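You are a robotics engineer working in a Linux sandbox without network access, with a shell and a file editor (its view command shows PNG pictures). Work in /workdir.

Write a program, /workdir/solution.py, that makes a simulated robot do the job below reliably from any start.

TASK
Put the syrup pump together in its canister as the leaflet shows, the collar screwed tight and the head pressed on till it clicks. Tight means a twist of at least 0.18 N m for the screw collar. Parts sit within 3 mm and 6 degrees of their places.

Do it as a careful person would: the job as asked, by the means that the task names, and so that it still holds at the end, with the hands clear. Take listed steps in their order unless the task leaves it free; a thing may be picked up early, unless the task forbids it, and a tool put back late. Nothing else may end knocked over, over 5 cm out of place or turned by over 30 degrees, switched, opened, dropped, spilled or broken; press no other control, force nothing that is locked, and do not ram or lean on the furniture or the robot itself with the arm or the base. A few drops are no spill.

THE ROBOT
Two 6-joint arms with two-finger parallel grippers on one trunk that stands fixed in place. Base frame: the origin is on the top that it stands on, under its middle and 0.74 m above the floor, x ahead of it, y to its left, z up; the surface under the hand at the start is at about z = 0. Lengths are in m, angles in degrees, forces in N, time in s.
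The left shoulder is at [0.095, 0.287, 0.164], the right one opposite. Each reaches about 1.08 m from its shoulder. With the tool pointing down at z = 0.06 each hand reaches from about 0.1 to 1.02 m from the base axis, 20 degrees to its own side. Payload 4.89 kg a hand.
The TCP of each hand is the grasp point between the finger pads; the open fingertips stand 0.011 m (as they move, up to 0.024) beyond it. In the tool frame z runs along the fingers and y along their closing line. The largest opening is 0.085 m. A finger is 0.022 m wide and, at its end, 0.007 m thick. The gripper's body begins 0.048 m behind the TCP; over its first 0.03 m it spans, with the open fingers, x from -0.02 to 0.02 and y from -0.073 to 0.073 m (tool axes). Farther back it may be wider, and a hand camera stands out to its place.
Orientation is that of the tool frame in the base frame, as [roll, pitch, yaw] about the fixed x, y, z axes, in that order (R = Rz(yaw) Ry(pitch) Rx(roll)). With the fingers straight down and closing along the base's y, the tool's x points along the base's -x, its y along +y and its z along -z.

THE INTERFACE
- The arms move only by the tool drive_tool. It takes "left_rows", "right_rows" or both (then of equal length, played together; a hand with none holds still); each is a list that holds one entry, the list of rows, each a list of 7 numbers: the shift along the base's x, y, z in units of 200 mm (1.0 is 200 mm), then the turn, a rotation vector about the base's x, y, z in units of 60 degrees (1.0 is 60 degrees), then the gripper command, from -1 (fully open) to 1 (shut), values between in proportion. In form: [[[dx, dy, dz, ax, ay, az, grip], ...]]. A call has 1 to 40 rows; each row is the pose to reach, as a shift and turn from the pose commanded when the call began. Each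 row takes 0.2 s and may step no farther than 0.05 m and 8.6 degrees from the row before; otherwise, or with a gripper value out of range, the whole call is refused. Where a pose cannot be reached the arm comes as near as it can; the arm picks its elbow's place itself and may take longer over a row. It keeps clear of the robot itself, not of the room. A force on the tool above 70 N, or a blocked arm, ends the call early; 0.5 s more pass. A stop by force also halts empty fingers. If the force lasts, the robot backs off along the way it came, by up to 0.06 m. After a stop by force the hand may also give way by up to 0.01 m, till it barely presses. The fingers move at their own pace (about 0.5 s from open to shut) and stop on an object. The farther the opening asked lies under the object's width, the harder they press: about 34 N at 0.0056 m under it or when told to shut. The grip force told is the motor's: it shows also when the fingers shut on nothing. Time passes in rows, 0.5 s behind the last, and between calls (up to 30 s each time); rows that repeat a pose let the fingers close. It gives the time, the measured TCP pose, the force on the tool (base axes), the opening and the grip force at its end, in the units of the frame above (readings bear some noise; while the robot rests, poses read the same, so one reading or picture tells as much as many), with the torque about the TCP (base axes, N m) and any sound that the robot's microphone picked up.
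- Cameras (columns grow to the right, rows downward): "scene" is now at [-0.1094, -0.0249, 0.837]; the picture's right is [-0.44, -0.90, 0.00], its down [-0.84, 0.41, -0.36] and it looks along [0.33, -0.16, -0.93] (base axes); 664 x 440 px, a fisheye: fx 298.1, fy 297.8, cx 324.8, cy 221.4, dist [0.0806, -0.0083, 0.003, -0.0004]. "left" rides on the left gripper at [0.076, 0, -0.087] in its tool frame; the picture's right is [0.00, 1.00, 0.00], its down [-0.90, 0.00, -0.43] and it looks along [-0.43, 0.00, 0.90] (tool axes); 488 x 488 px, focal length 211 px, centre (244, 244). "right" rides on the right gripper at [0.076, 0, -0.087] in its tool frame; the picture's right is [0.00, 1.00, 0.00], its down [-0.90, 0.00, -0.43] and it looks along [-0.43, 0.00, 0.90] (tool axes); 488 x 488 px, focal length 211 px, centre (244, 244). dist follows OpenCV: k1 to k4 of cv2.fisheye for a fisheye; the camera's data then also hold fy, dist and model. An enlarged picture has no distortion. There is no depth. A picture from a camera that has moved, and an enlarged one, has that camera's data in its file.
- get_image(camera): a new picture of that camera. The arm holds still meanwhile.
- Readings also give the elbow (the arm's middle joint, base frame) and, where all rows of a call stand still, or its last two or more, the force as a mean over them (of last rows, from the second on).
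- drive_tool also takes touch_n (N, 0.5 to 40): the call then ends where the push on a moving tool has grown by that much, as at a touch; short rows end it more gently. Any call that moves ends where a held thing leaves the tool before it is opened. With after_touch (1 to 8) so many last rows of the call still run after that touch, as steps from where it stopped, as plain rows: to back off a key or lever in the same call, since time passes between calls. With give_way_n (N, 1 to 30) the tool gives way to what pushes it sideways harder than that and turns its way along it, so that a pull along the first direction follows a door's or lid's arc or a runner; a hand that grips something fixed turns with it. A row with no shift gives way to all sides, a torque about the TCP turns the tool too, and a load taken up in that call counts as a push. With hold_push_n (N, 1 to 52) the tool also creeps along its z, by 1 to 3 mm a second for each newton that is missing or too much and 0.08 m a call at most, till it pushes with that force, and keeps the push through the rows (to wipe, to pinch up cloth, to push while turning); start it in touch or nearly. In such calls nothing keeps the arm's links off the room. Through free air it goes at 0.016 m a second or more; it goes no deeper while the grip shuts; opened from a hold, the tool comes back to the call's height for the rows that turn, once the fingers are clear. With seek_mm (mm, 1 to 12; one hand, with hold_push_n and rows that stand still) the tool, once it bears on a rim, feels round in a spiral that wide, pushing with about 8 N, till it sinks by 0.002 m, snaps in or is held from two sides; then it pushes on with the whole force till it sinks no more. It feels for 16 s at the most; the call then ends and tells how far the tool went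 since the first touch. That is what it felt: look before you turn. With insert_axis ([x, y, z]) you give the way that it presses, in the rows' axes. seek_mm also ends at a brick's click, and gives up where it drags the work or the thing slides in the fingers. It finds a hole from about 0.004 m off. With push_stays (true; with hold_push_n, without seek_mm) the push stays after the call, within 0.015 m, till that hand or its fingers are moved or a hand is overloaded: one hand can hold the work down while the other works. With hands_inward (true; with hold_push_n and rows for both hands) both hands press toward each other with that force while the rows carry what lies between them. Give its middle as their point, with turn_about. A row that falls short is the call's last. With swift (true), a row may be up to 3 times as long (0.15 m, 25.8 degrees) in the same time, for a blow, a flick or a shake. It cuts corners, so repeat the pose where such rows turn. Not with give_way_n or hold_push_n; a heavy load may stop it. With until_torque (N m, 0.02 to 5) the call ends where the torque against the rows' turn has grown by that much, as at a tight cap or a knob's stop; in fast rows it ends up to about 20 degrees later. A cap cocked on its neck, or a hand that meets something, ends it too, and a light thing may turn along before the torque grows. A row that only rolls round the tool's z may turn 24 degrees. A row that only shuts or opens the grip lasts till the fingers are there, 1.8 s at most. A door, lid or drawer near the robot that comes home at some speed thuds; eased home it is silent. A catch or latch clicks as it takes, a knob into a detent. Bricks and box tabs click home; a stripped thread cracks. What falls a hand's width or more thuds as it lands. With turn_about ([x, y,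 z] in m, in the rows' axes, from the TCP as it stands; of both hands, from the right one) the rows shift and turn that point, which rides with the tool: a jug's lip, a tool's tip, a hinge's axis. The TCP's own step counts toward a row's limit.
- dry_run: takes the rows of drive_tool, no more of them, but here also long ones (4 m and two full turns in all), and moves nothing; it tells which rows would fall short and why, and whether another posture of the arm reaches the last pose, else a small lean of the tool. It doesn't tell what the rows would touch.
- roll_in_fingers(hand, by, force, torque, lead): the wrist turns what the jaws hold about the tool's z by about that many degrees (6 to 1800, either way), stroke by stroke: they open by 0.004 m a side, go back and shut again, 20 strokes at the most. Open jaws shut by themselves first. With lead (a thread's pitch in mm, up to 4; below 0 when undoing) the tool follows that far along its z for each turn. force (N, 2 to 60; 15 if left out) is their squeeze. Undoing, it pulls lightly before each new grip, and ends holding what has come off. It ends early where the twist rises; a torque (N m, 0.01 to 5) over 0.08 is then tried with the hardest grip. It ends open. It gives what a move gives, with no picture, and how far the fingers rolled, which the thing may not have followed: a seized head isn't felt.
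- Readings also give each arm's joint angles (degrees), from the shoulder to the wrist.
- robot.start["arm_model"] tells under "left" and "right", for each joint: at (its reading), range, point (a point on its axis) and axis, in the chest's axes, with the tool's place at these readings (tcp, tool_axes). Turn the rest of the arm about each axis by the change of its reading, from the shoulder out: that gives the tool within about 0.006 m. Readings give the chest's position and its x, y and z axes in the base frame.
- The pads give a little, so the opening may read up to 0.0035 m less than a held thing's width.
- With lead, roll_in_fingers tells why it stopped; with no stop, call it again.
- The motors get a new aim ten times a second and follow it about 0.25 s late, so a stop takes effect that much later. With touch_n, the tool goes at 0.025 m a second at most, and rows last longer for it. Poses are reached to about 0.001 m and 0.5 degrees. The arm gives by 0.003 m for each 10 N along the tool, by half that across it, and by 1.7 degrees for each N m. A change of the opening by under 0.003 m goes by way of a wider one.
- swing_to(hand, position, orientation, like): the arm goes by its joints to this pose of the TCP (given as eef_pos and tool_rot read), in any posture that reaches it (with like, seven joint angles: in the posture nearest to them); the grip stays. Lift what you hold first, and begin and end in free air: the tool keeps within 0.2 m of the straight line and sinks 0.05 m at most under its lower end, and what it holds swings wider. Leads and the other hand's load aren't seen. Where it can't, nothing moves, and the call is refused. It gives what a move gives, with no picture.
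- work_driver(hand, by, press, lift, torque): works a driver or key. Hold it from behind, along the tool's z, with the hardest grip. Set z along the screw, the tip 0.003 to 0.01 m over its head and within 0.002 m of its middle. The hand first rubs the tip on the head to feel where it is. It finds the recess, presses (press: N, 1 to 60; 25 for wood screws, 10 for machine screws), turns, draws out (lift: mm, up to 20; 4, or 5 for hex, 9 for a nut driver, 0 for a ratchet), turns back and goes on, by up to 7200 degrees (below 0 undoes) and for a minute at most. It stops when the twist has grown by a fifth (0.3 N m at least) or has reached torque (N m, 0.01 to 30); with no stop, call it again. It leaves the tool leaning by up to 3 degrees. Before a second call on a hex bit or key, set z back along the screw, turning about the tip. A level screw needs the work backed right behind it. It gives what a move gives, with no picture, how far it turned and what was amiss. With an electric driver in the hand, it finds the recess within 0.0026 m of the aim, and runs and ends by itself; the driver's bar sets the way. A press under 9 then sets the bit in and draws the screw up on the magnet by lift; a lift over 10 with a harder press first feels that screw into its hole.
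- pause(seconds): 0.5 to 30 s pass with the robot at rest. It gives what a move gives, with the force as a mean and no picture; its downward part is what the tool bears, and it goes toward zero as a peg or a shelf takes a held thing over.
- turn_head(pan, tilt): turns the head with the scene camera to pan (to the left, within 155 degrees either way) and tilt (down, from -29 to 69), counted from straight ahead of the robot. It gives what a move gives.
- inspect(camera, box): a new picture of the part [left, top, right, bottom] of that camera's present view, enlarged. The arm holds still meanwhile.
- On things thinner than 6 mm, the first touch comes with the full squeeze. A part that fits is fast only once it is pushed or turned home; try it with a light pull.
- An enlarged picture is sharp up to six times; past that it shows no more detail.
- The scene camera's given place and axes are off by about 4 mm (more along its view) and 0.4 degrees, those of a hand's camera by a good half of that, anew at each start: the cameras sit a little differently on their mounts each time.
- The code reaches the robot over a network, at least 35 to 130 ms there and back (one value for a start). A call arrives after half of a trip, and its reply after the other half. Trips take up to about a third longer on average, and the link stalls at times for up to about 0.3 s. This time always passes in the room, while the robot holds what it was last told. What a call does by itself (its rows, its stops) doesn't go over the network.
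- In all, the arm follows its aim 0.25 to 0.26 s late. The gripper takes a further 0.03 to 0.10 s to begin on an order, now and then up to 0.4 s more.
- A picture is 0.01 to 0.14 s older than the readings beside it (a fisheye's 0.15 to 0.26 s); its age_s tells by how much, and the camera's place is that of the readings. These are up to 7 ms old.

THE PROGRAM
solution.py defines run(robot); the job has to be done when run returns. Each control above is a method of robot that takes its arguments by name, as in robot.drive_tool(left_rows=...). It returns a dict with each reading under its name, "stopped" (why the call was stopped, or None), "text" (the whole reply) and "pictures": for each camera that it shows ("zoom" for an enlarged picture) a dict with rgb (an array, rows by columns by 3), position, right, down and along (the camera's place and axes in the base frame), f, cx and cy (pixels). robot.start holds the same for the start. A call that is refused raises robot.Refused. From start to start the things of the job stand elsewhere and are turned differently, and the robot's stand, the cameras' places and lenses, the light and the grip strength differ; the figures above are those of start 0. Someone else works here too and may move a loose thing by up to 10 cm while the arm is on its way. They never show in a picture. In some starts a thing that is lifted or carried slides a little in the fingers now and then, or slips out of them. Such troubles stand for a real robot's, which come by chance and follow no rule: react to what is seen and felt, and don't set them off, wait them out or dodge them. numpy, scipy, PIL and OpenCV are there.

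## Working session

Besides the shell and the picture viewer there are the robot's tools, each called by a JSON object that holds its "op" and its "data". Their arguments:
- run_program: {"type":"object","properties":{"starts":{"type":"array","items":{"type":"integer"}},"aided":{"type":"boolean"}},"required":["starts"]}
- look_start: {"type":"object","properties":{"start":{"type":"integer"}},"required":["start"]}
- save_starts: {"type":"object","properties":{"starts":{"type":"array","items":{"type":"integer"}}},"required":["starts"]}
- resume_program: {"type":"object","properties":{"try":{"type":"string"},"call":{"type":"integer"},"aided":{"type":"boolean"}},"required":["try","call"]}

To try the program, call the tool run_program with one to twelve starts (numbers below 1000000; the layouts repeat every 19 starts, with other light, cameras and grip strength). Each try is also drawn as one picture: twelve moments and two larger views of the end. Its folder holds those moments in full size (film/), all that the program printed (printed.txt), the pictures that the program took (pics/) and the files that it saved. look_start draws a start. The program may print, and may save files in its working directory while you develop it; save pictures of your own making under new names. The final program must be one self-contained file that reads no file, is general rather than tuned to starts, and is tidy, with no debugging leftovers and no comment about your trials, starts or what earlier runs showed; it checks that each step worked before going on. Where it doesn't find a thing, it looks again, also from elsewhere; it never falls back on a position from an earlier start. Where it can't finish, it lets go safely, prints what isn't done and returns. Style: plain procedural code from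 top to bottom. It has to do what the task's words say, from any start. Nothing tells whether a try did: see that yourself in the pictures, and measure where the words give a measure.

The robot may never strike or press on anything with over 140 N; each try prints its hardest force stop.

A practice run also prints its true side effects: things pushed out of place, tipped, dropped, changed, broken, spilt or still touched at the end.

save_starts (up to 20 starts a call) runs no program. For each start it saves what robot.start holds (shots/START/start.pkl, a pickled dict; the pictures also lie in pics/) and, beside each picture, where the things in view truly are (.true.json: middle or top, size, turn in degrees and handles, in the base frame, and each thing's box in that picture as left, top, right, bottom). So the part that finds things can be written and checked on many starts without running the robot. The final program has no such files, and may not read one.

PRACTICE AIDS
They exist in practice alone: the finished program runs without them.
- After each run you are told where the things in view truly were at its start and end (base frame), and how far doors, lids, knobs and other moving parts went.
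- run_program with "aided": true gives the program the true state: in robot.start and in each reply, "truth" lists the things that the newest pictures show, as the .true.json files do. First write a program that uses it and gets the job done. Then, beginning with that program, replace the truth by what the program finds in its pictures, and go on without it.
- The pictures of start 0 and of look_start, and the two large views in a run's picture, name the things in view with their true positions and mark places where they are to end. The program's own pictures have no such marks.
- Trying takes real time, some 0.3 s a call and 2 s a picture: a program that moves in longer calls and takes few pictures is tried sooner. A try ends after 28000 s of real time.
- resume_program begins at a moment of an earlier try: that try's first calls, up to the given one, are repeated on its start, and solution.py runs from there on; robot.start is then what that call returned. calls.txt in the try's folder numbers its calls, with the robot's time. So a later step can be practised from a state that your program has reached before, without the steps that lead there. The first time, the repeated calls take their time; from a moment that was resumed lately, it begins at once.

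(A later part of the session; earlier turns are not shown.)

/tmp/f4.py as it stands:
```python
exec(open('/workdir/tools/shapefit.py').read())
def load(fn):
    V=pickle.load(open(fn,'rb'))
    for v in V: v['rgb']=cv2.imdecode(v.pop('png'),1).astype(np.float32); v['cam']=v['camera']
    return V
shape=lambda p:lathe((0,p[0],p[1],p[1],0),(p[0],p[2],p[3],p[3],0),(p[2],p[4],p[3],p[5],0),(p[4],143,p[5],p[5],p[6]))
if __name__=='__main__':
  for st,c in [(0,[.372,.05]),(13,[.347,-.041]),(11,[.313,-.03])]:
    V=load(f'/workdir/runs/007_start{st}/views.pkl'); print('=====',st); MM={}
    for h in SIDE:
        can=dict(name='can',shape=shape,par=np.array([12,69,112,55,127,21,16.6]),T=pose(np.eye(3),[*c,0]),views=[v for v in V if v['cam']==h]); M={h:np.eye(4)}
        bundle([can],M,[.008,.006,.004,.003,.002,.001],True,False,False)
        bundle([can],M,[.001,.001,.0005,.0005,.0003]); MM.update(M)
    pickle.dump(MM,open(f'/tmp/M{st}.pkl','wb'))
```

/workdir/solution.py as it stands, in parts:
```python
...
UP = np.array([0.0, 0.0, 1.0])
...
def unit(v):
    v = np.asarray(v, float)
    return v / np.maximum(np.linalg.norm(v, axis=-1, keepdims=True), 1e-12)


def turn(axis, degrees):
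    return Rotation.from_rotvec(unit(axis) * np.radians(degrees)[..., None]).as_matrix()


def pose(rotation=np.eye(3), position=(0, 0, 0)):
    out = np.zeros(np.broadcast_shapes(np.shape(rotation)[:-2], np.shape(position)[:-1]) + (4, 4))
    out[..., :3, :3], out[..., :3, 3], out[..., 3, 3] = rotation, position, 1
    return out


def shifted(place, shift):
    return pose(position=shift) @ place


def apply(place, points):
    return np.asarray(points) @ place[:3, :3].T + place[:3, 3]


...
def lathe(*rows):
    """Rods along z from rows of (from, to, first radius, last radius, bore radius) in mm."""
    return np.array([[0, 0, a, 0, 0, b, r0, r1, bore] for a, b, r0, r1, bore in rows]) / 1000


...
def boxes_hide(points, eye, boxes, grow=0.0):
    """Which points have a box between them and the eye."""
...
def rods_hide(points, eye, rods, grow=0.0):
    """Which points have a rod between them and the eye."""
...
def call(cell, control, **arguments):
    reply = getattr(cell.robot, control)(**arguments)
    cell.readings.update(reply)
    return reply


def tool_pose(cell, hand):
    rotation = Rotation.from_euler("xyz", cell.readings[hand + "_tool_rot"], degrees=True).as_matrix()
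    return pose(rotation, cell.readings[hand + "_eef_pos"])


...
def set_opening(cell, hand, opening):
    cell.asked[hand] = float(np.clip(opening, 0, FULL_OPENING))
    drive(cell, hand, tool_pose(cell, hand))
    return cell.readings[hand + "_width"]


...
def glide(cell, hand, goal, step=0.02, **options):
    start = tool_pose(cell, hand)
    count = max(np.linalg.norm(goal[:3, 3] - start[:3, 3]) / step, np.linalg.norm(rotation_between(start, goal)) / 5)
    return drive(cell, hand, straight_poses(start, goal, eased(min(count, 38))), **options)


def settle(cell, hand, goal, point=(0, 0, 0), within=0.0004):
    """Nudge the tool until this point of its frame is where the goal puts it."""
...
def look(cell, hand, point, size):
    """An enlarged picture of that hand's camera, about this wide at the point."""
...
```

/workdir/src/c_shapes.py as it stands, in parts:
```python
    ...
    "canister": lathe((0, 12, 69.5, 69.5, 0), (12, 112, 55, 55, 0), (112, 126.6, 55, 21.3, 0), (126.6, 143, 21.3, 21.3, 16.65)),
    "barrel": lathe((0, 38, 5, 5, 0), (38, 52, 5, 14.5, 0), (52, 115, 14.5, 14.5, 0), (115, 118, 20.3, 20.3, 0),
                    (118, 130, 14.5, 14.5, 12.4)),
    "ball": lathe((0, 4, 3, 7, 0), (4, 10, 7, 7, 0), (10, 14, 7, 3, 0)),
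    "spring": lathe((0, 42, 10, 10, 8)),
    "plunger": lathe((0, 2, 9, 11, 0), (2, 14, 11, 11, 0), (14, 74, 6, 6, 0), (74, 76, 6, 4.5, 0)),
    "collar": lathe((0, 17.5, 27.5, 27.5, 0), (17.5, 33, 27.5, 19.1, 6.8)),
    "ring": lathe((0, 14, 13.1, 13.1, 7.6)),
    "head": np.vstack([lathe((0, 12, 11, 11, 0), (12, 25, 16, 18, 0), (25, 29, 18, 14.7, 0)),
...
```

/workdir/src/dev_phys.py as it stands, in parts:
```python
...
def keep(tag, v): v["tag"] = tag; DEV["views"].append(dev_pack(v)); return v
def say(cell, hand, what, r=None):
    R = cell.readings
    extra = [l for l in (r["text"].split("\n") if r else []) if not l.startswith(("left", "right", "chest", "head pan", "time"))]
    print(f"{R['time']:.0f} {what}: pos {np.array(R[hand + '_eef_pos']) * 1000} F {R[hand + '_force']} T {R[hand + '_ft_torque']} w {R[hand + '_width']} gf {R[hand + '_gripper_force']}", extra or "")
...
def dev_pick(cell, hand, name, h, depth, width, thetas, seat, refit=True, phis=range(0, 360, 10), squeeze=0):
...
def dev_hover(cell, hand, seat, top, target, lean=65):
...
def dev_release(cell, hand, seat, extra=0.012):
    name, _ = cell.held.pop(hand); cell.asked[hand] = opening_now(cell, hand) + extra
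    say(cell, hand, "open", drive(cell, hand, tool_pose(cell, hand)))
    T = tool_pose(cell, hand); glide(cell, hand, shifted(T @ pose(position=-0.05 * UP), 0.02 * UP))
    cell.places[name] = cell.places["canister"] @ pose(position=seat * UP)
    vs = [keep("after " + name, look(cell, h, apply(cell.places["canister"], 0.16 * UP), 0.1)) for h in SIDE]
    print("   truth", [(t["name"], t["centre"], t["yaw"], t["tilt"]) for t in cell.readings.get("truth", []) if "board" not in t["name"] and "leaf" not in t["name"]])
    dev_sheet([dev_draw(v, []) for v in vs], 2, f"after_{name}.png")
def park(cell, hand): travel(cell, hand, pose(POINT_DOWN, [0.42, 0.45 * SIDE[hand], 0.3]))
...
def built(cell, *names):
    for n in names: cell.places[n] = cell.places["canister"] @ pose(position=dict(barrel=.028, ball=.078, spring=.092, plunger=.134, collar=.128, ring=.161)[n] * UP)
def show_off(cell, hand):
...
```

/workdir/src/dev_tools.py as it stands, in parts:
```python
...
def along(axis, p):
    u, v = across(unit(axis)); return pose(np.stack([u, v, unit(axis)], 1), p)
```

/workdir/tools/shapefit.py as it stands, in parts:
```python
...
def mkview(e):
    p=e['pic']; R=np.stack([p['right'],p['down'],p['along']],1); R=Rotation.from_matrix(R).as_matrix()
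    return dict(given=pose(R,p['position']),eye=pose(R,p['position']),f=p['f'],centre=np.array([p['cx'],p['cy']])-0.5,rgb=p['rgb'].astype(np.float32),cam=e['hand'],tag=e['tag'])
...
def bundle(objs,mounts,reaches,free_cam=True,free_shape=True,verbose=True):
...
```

View /workdir/pics/m.png

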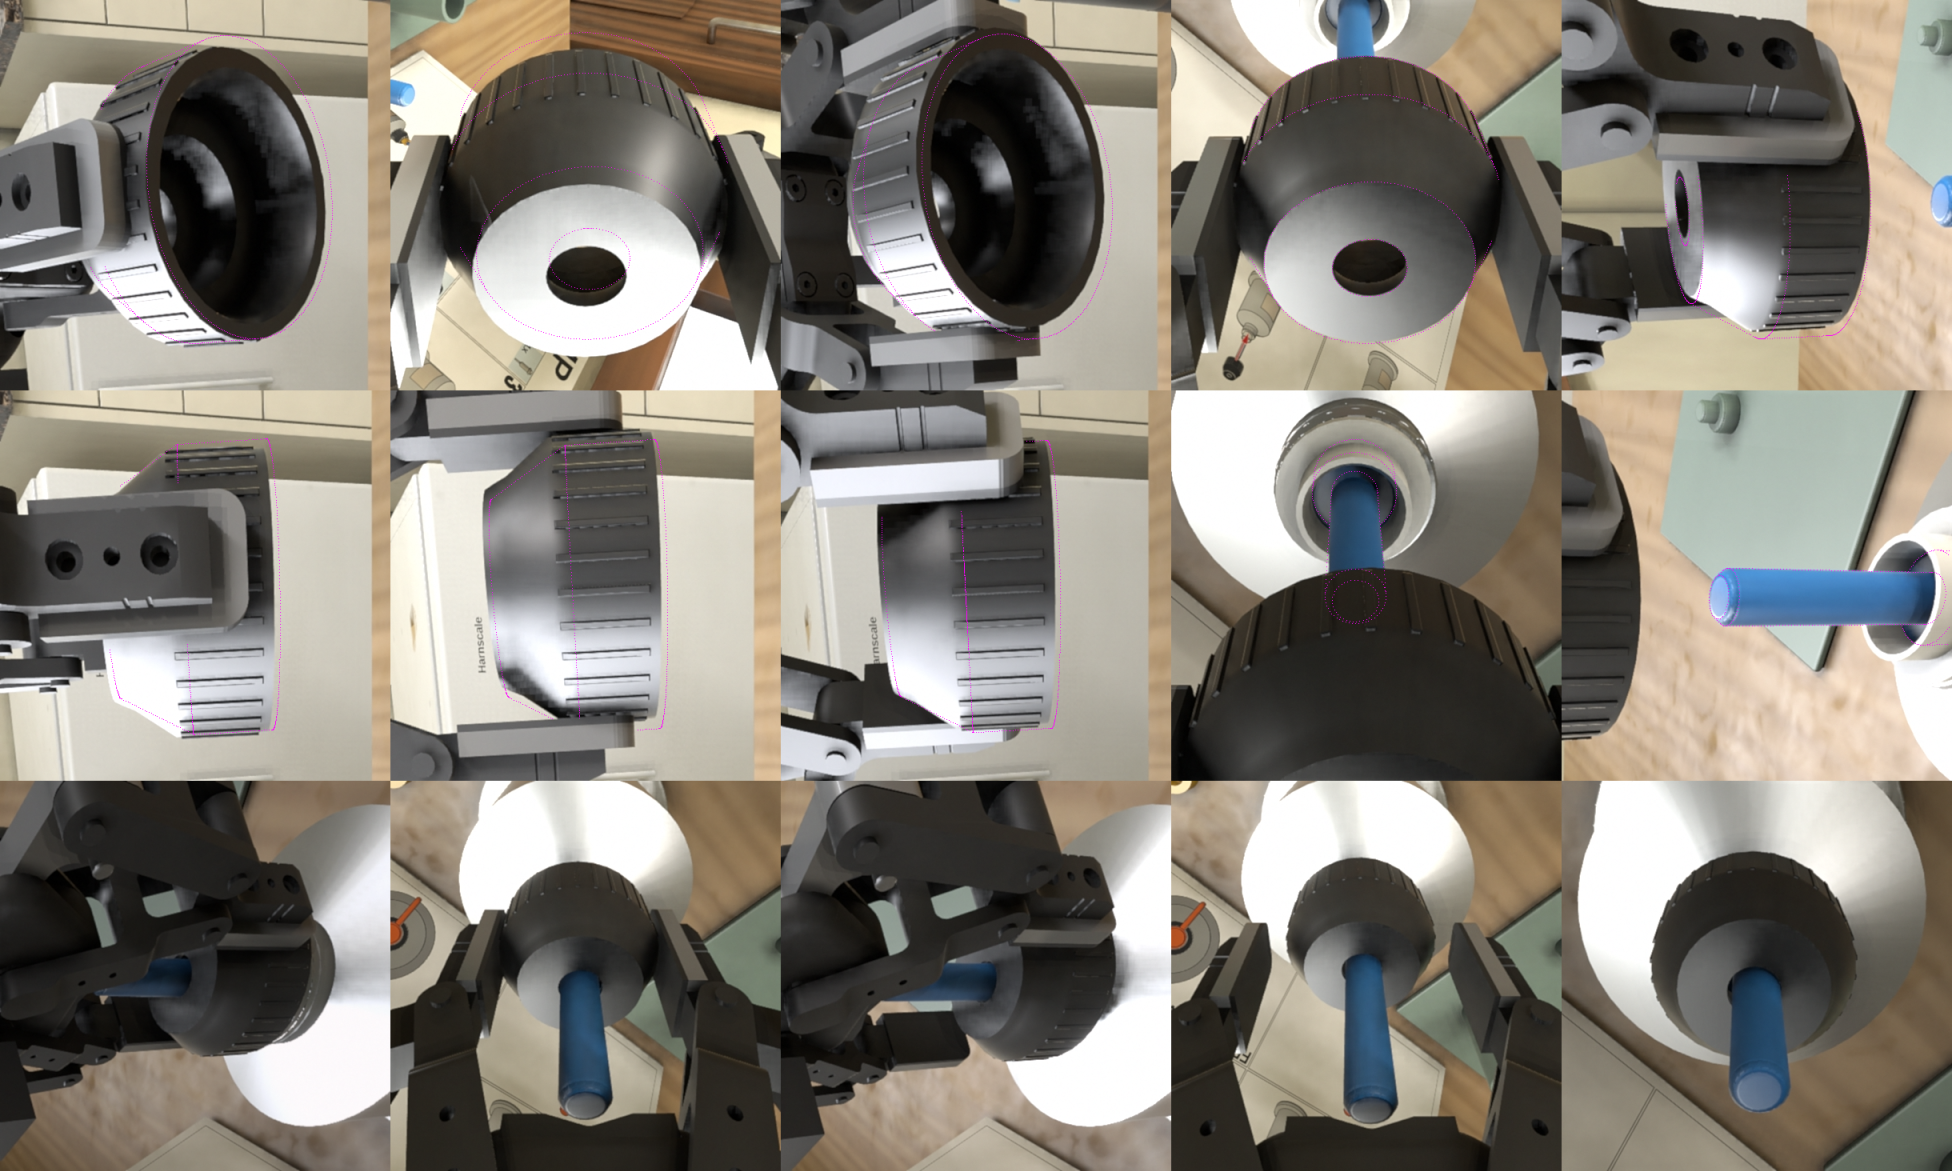

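```bash
cd /workdir; tail -9 runs/008_start0/calls.txt; cat > /tmp/steps.py <<'EOF'
def steps(cell):
    built(cell, "barrel", "ball", "spring", "plunger", "collar"); h = "right"; cell.asked[h] = 0.067
    for i in range(8):
        r = call(cell, "roll_in_fingers", hand=h, by=240, force=20, torque=0.25, lead=3); say(cell, h, "roll", r)
        keep("roll", look(cell, "left", apply(cell.places["canister"], .15 * UP), .1))
        print("   truth", [(t["name"], t["centre"], t["yaw"], t["tilt"], t["foot_top_z"]) for t in cell.readings.get("truth", []) if "collar" in t["name"] or "can" in t["name"] or "plung" in t["name"]])
        if r["stopped"] or r["fingers rolled"] < 239: print(r["text"][-400:], r["stopped"]); break
EOF
cat src/[a-g]_*.py src/dev_tools.py src/dev_phys.py /tmp/steps.py > solution.py
cat > /tmp/f5.py <<'EOF'
__name__='x'
exec(open('/tmp/f4.py').read())
M=pickle.load(open('/tmp/M0.pkl','rb'))
V=[mkview(e) for e in pickle.load(open('/workdir/runs/004_start0/log.pkl','rb'))]
W=load('/workdir/runs/006_start0/views.pkl')+load('/workdir/runs/008_start0/views.pkl')
for v in W: v['hide']=(lambda P,e,v=v: rods_hide(P,e,v['robot'][0])|boxes_hide(P,e,v['robot'][1],.001))
def vs(*t): return [v for v in V+W if isinstance(v['tag'],str) and v['tag'] in t]
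ax=unit([56.45,-8.78,4.43])
bar=dict(name='barrel',shape=lambda p:lathe((p[0],p[10],p[11],p[2],0),(p[10],p[1],p[2],p[2],0),(p[1],p[3],p[9],p[4],0),(p[3],p[5],p[4],p[4],0),(p[5],p[6],p[7],p[7],0),(p[6],130,p[8],p[8],12.4)),par=np.array([0,38,5,52,14.5,115,118,20.3,14.5,5.,2,3.5]),T=along(ax,[.3098,.1895,.0097]),views=vs('barrel','plunger')[:6])
pl=dict(name='pl',shape=lambda p:lathe((0,p[4],p[5],p[1],0),(p[4],p[0],p[1],p[1],0),(p[0],p[6],p[3],p[3],0),(p[6],p[2],p[3],p[7],0)),par=np.array([14,11,76,6.,2,9,74,4.5]),T=along([.55,-57,-5.75],[.46115,.19655,.012]),views=vs('plunger')+vs('barrel')[1:2])
ring=dict(name='ring',shape=lambda p:lathe((0,p[0],p[1],p[1],p[2])),par=np.array([14,13,7.5]),T=pose(np.eye(3),[.4315,-.07,0]),views=vs('ring'))
cs=lambda p:lathe((0,p[0],p[1],p[1],p[5]),(p[0],p[4],p[1],p[2],p[3]))
col=dict(name='collar',shape=cs,par=np.array([18,26.5,19,6.5,33,23]),T=pose(np.eye(3),[.2476,-.1984,.007]),views=vs('collar'))
objs=[bar,pl,ring,col]
bundle(objs,M,[.002,.001],False,False,False)
bundle(objs,M,[.001,.001,.0005,.0005,.0003,.0003],False)
S=[v for v in W if not isinstance(v['tag'],str)]
for v in S: v['carrier']=v['tag'][1] if v['cam']=='right' else shifted(v['tag'][1],[-.0008,.0004,0])
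c2=dict(name='collar',shape=cs,par=col['par'],T=S[0]['tag'][2],views=S)
bundle([c2],M,[.004,.003,.002,.001],False,False,False);bundle([c2],M,[.002,.001,.001,.0005,.0005],False)
EOF
python /tmp/f5.py | grep -v "^left\|^right"
```

```text
217 280.0 s inspect
218 281.5 s pause
219 340.8 s roll_in_fingers
220 340.8 s inspect
221 340.9 s inspect
222 341.9 s drive_tool
223 343.7 s drive_tool
224 343.7 s inspect
225 343.8 s inspect
barrel pos [309.51 189.8    9.47] axis [56.43 -8.88  4.48] 
  par [  0.09  38.33   4.97  50.09  14.51 115.04 118.07  20.44  14.62   5.16   1.69   3.34] 
  sd  [0.07 0.05 0.03 0.09 0.02 0.02 0.02 0.03 0.03 0.1  0.14 0.27] 
  medres [0.48, 0.18, 0.27, 0.3, 0.45, 0.21]
pl pos [460.97 196.74  11.19] axis [  0.16 -57.1   -4.72] 
  par [13.91 10.81 75.84  5.87  1.97  9.41 74.99  4.51] 
  sd  [0.04 0.03 0.09 0.01 0.07 0.1  0.07 0.21] 
  medres [0.15, 0.26, 0.67, 0.51, 0.53]
ring pos [431.68 -69.68  -1.62] axis [ 0.2  -0.16 57.3 ] 
  par [14.01 13.04  7.57] 
  sd  [0.04 0.01 0.01] 
  medres [1.06, 0.12]
collar pos [ 247.35 -198.3     7.69] axis [ 0.1  -0.29 57.3 ] 
  par [18.4  27.31 18.99  6.71 32.43 23.  ] 
  sd  [0.07 0.01 0.01 0.01 0.05 2.  ] 
  medres [0.32, 0.91, 0.31, 0.75]
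collar pos [-1.54 -0.21 26.44] axis [  0.75  -0.   -57.3 ] 
  par [19.1  26.52 18.84  7.19 32.99 23.13] 
  sd  [0.03 0.01 0.04 0.06 0.02 0.02] 
  medres [0.6, 1.36, 1.36, 1.17, 0.55, 0.34]
```

{"op": "resume_program", "data": {"try": "008_start0", "call": 219, "aided": true}}

```text
start 0: the program ran to its end; ended at 397 s after 10 calls; force stops 0; side effects: none; picture: runs/009_start0/film.png
truly, at the start (base frame, m): syrup canister middle [0.372, 0.05, 0.072], turned -165.0 degrees; pump barrel middle [0.374, 0.18, 0.015], turned 80.0 degrees; steel spring middle [0.131, 0.205, 0.021], turned 9.0 degrees; pump plunger middle [0.462, 0.159, 0.009], turned -178.0 degrees; portion ring middle [0.431, -0.07, 0.007], turned 164.0 degrees; screw collar middle [0.247, -0.198, 0.025], turned 158.0 degrees; pump head middle [0.223, -0.104, 0.015], turned -99.0 degrees; leaflet middle [0.592, 0.103, 0.133], turned -91.0 degrees; parts board middle [0.308, -0.259, 0.017], turned -102.0 degrees; parts board middle [0.358, 0.32, 0.042], turned -90.0 degrees
truly, at the end (base frame, m): syrup canister middle [0.372, 0.05, 0.072], turned -169.0 degrees; pump barrel middle [0.372, 0.05, 0.093], turned -3.0 degrees; pump plunger middle [0.372, 0.05, 0.172], turned 59.0 degrees; portion ring middle [0.431, -0.07, 0.007], turned 164.0 degrees; screw collar middle [0.372, 0.05, 0.146], turned 21.0 degrees; pump head middle [0.223, -0.104, 0.015], turned -99.0 degrees; leaflet middle [0.592, 0.103, 0.133], turned -91.0 degrees; parts board middle [0.358, 0.32, 0.042], turned -90.0 degrees; parts board middle [0.308, -0.259, 0.017], turned -102.0 degrees
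358 roll: pos [372.4  49.6 166.1] F [-0.6, 0.3, -0.2] T [-0.01, -0.01, -0.01] w 0.067 gf 0.0 ['fingers rolled: 240.0', 'strokes: 3']
   truth [('syrup canister', [0.372, 0.05, 0.072], -165.0, 0, [0.0, 0.143]), ('pump plunger', [0.372, 0.051, 0.172], 62.0, 0, [0.134, 0.21]), ('screw collar', [0.372, 0.05, 0.148], -50.0, 0, [0.132, 0.165])]
376 roll: pos [372.5  49.7 165.3] F [0.3, 0.7, -0.4] T [0.01, 0.0, 0.02] w 0.0668 gf 0.1 ['fingers rolled: 240.0', 'strokes: 3']
   truth [('syrup canister', [0.372, 0.05, 0.072], -165.0, 0, [0.0, 0.143]), ('pump plunger', [0.372, 0.051, 0.172], 62.0, 0, [0.134, 0.21]), ('screw collar', [0.372, 0.05, 0.146], 72.0, 0, [0.13, 0.163])]
397 roll: pos [372.7  49.9 165.5] F [-0.9, 0.2, 0.6] T [0.02, -0.01, 0.0] w 0.0658 gf 0.1 ['fingers rolled: 34.0', 'strokes: 3', 'stopped: the twist at the wrist rose to the torque asked for']
   truth [('syrup canister', [0.372, 0.05, 0.072], -169.0, 0, [0.0, 0.143]), ('pump plunger', [0.372, 0.05, 0.172], 59.0, 0, [0.134, 0.21]), ('screw collar', [0.372, 0.05, 0.146], 21.0, 0, [0.129, 0.162])]
_torque: [0.02, -0.01, 0.0]
right_width: 0.0658
right_gripper_force: 0.1
right_joint angles: [42.5, 13.0, 0.0, 102.8, 115.6, 89.6, -9.9]
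right_elbow: [0.1253, -0.3515, 0.5773]
chest position: [0.0, 0.0001, 0.1641]
chest axes: [[1.0, 0.0, 0.0], [0.0, 1.0, 0.0], [0.0, 0.0, 1.0]]
head pan, tilt: [-26.2, 68.8]
fingers rolled: 34.0
strokes: 3
stopped: the twist at the wrist rose to the torque asked for the twist at the wrist rose to the torque asked for
```

```bash
cd /workdir; tail -8 runs/009_start0/calls.txt; python - <<'EOF'
s=open('src/c_shapes.py').read()
s=s.replace("lathe((0, 17.5, 27.5, 27.5, 0), (17.5, 33, 27.5, 19.1, 6.8))","lathe((0, 19, 26.7, 26.7, 23.1), (19, 33, 26.7, 19, 6.7))").replace("(0, 14, 13.1, 13.1, 7.6)","(0, 14, 13, 13, 7.5)")
s=s.replace("(0, 2, 9, 11, 0), (2, 14, 11, 11, 0), (14, 74, 6, 6, 0), (74, 76, 6, 4.5, 0)","(0, 2, 9.4, 11, 0), (2, 14, 11, 11, 0), (14, 74.7, 6, 6, 0), (74.7, 76, 6, 4.6, 0)")
s=s.replace("(0, 38, 5, 5, 0), (38, 52, 5, 14.5, 0), (52, 115, 14.5, 14.5, 0), (115, 118, 20.3, 20.3, 0),\n                    (118","(0, 2, 3.3, 5, 0), (2, 38, 5, 5, 0), (38, 50, 5, 14.5, 0), (50, 115, 14.5, 14.5, 0),\n                    (115, 118, 20.5, 20.5, 0), (118")
open('src/c_shapes.py','w').write(s)
EOF
cat > /tmp/steps.py <<'EOF'
def steps(cell):
    built(cell, "barrel", "ball", "spring", "plunger", "collar"); h = "right"; cell.asked[h] = 0.067
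    set_opening(cell, h, 0)
    for i in range(17):
        r = call(cell, "drive_tool", right_rows=[[[0,0,0,0,0,-(8 if i<2 else 3)/60,1]]])
        ts = [r["right_ft_torque"][2]] + [call(cell, "pause", seconds=.5)["right_ft_torque"][2] for _ in range(3)]
        look(cell, "left", apply(cell.places["canister"], .15 * UP), .1)
        print(cell.readings["right_tool_rot"][2], ts, [(t["yaw"]) for t in cell.readings.get("truth", []) if "collar" in t["name"] or "can" in t["name"]])
    cell.held[h] = ("collar", np.eye(4)); dev_release(cell, h, .1295, .02)
    yaw = [t["yaw"] for t in cell.readings["truth"] if "can" in t["name"]][0]; cell.places["canister"] = pose(turn(UP, yaw - 90), [.3725, .0495, 0])
    park(cell, "left")
    dev_pick(cell, h, "ring", 0.007, 0.004, 0.026, [0], 0.165)
    at, tip = dev_hover(cell, h, 0.165, 0.210, "plunger")
    glide(cell, h, at(0.215)); settle(cell, h, at(0.215)); r = glide(cell, h, at(0.155), touch_n=4); say(cell, h, f"in {(tool_pose(cell, h) @ cell.held[h][1])[2, 3]:.4f}", r)
    dev_release(cell, h, 0.1625, 0.012); park(cell, "left")
    dev_pick(cell, h, "head", 0.02, 0.008, 0.036, [0], 0.19, phis=[0, 180])
    show_off(cell, h)
    at, tip = dev_hover(cell, h, 0.19, 0.210, "plunger")
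    glide(cell, h, at(0.215)); settle(cell, h, at(0.215))
    pickle.dump(cell.held, open("held.pkl", "wb"))
EOF
cat src/[a-g]_*.py src/dev_tools.py src/dev_phys.py /tmp/steps.py > solution.py
```

```text
222 340.9 s get_image
223 341.0 s get_image
224 358.3 s roll_in_fingers
225 358.4 s inspect
226 375.8 s roll_in_fingers
227 375.9 s inspect
228 396.8 s roll_in_fingers
229 396.8 s inspect
```

{"op": "resume_program", "data": {"try": "009_start0", "call": 226, "aided": true}}

```text
start 0: the program crashed; ended at 451 s after 95 calls; force stops 0; side effects: none; picture: runs/010_start0/film.png
truly, at the start (base frame, m): syrup canister middle [0.372, 0.05, 0.072], turned -165.0 degrees; pump barrel middle [0.374, 0.18, 0.015], turned 80.0 degrees; steel spring middle [0.131, 0.205, 0.021], turned 9.0 degrees; pump plunger middle [0.462, 0.159, 0.009], turned -178.0 degrees; portion ring middle [0.431, -0.07, 0.007], turned 164.0 degrees; screw collar middle [0.247, -0.198, 0.025], turned 158.0 degrees; pump head middle [0.223, -0.104, 0.015], turned -99.0 degrees; leaflet middle [0.592, 0.103, 0.133], turned -91.0 degrees; parts board middle [0.308, -0.259, 0.017], turned -102.0 degrees; parts board middle [0.358, 0.32, 0.042], turned -90.0 degrees
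truly, at the end (base frame, m): syrup canister middle [0.374, 0.049, 0.072], turned -168.0 degrees; pump plunger middle [0.374, 0.05, 0.172], turned 58.0 degrees; portion ring middle [0.431, -0.07, 0.007], turned 164.0 degrees; screw collar middle [0.374, 0.049, 0.146], turned 19.0 degrees; pump head middle [0.223, -0.104, 0.015], turned -99.0 degrees; leaflet middle [0.592, 0.103, 0.133], turned -91.0 degrees; parts board middle [0.358, 0.32, 0.042], turned -90.0 degrees; parts board middle [0.308, -0.259, 0.017], turned -102.0 degrees
96.2 [0.04, 0.02, -0.01, 0.0] [-165.0, 65.0]
88.3 [0.03, 0.05, 0.05, -0.02] [-165.0, 57.0]
85.0 [0.04, 0.0, 0.0, -0.01] [-165.0, 54.0]
81.9 [0.01, -0.02, 0.01, -0.01] [-165.0, 51.0]
79.1 [0.0, 0.02, 0.0, -0.01] [-165.0, 48.0]
76.0 [0.03, 0.03, -0.01, -0.04] [-165.0, 45.0]
73.0 [0.01, 0.04, 0.0, 0.03] [-165.0, 42.0]
70.1 [0.04, 0.02, 0.02, 0.01] [-165.0, 39.0]
67.3 [-0.02, 0.01, -0.03, 0.04] [-165.0, 36.0]
64.2 [0.14, 0.11, 0.03, 0.0] [-165.0, 33.0]
61.4 [0.23, 0.18, 0.05, 0.05] [-165.0, 30.0]
58.5 [0.34, 0.22, 0.19, 0.21] [-165.0, 28.0]
55.5 [0.5, 0.24, 0.18, 0.03] [-165.0, 25.0]
52.6 [0.72, 0.41, 0.42, 0.47] [-165.0, 23.0]
49.8 [0.79, 0.81, 0.64, 0.46] [-166.0, 22.0]
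47.3 [1.01, 0.21, 0.49, 0.25] [-167.0, 19.0]
47.4 [0.06, 0.54, 0.29, 0.37] [-168.0, 19.0]
445 open: pos [373.7  48.6 165.5] F [-0.2, -0.1, -0.7] T [-0.02, 0.02, 0.0] w 0.0728 gf 0.1 
   truth [('syrup canister', [0.374, 0.049, 0.072], -168.0, 0), ('pump plunger', [0.374, 0.05, 0.172], 58.0, 0), ('portion ring', [0.431, -0.07, 0.007], 164.0, 0), ('screw collar', [0.374, 0.049, 0.146], 19.0, 0), ('pump head', [0.223, -0.104, 0.015], -99.0, 0)]
Traceback (most recent call last):
  File "solution.py", line 789, in run
    try: steps(cell)
         ~~~~~^^^^^^
  File "solution.py", line 813, in steps
    dev_pick(cell, h, "ring", 0.007, 0.004, 0.026, [0], 0.165)
    ~~~~~~~~^^^^^^^^^^^^^^^^^^^^^^^^^^^^^^^^^^^^^^^^^^^^^^^^^^
  File "solution.py", line 722, in dev_pick
    go_to_see(cell, hand, middle_of(name, P), [0.2, 0.25, 0.3], [20, 10, 30], but=[name]); v1 = keep(name, look(cell, hand, middle_of(name, P), height_of(name) * 1.2 + (.13 if name == "head" else .04)))
    ~~~~~~~~~^^^^^^^^^^^^^^^^^^^^^^^^^^^^^^^^^^^^^^^^^^^^^^^^^^^^^^^^^^^^^^^^^^^^^^^^^^^^
  File "solution.py", line 568, in go_to_see
    travel(cell, hand, goal)
    ~~~~~~^^^^^^^^^^^^^^^^^^
  File "solution.py", line 465, in travel
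    route = find_route(cell, hand, joints)
  File "solution.py", line 416, in find_route
    raise RuntimeError(f"no free way for the {hand} arm")
RuntimeError: no free way for the right arm
```

```bash
cd /workdir; ls; wc -l src/* tools/*; ls runs
```

```text
old
pics
runs
shots
solution.py
src
start0
tools
   55 src/a_base.py
   94 src/b_solid.py
   59 src/c_shapes.py
  108 src/d_arm.py
  109 src/dev_phys.py
   28 src/dev_tools.py
  161 src/e_move.py
   93 src/f_see.py
   94 src/g_fit.py
   26 tools/fake.py
   13 tools/mont.py
   66 tools/shapefit.py
  906 total
002_start0
003_start0
004_start0
005_start0
006_start0
007_start0
007_start11
007_start13
008_start0
009_start0
010_start0
```

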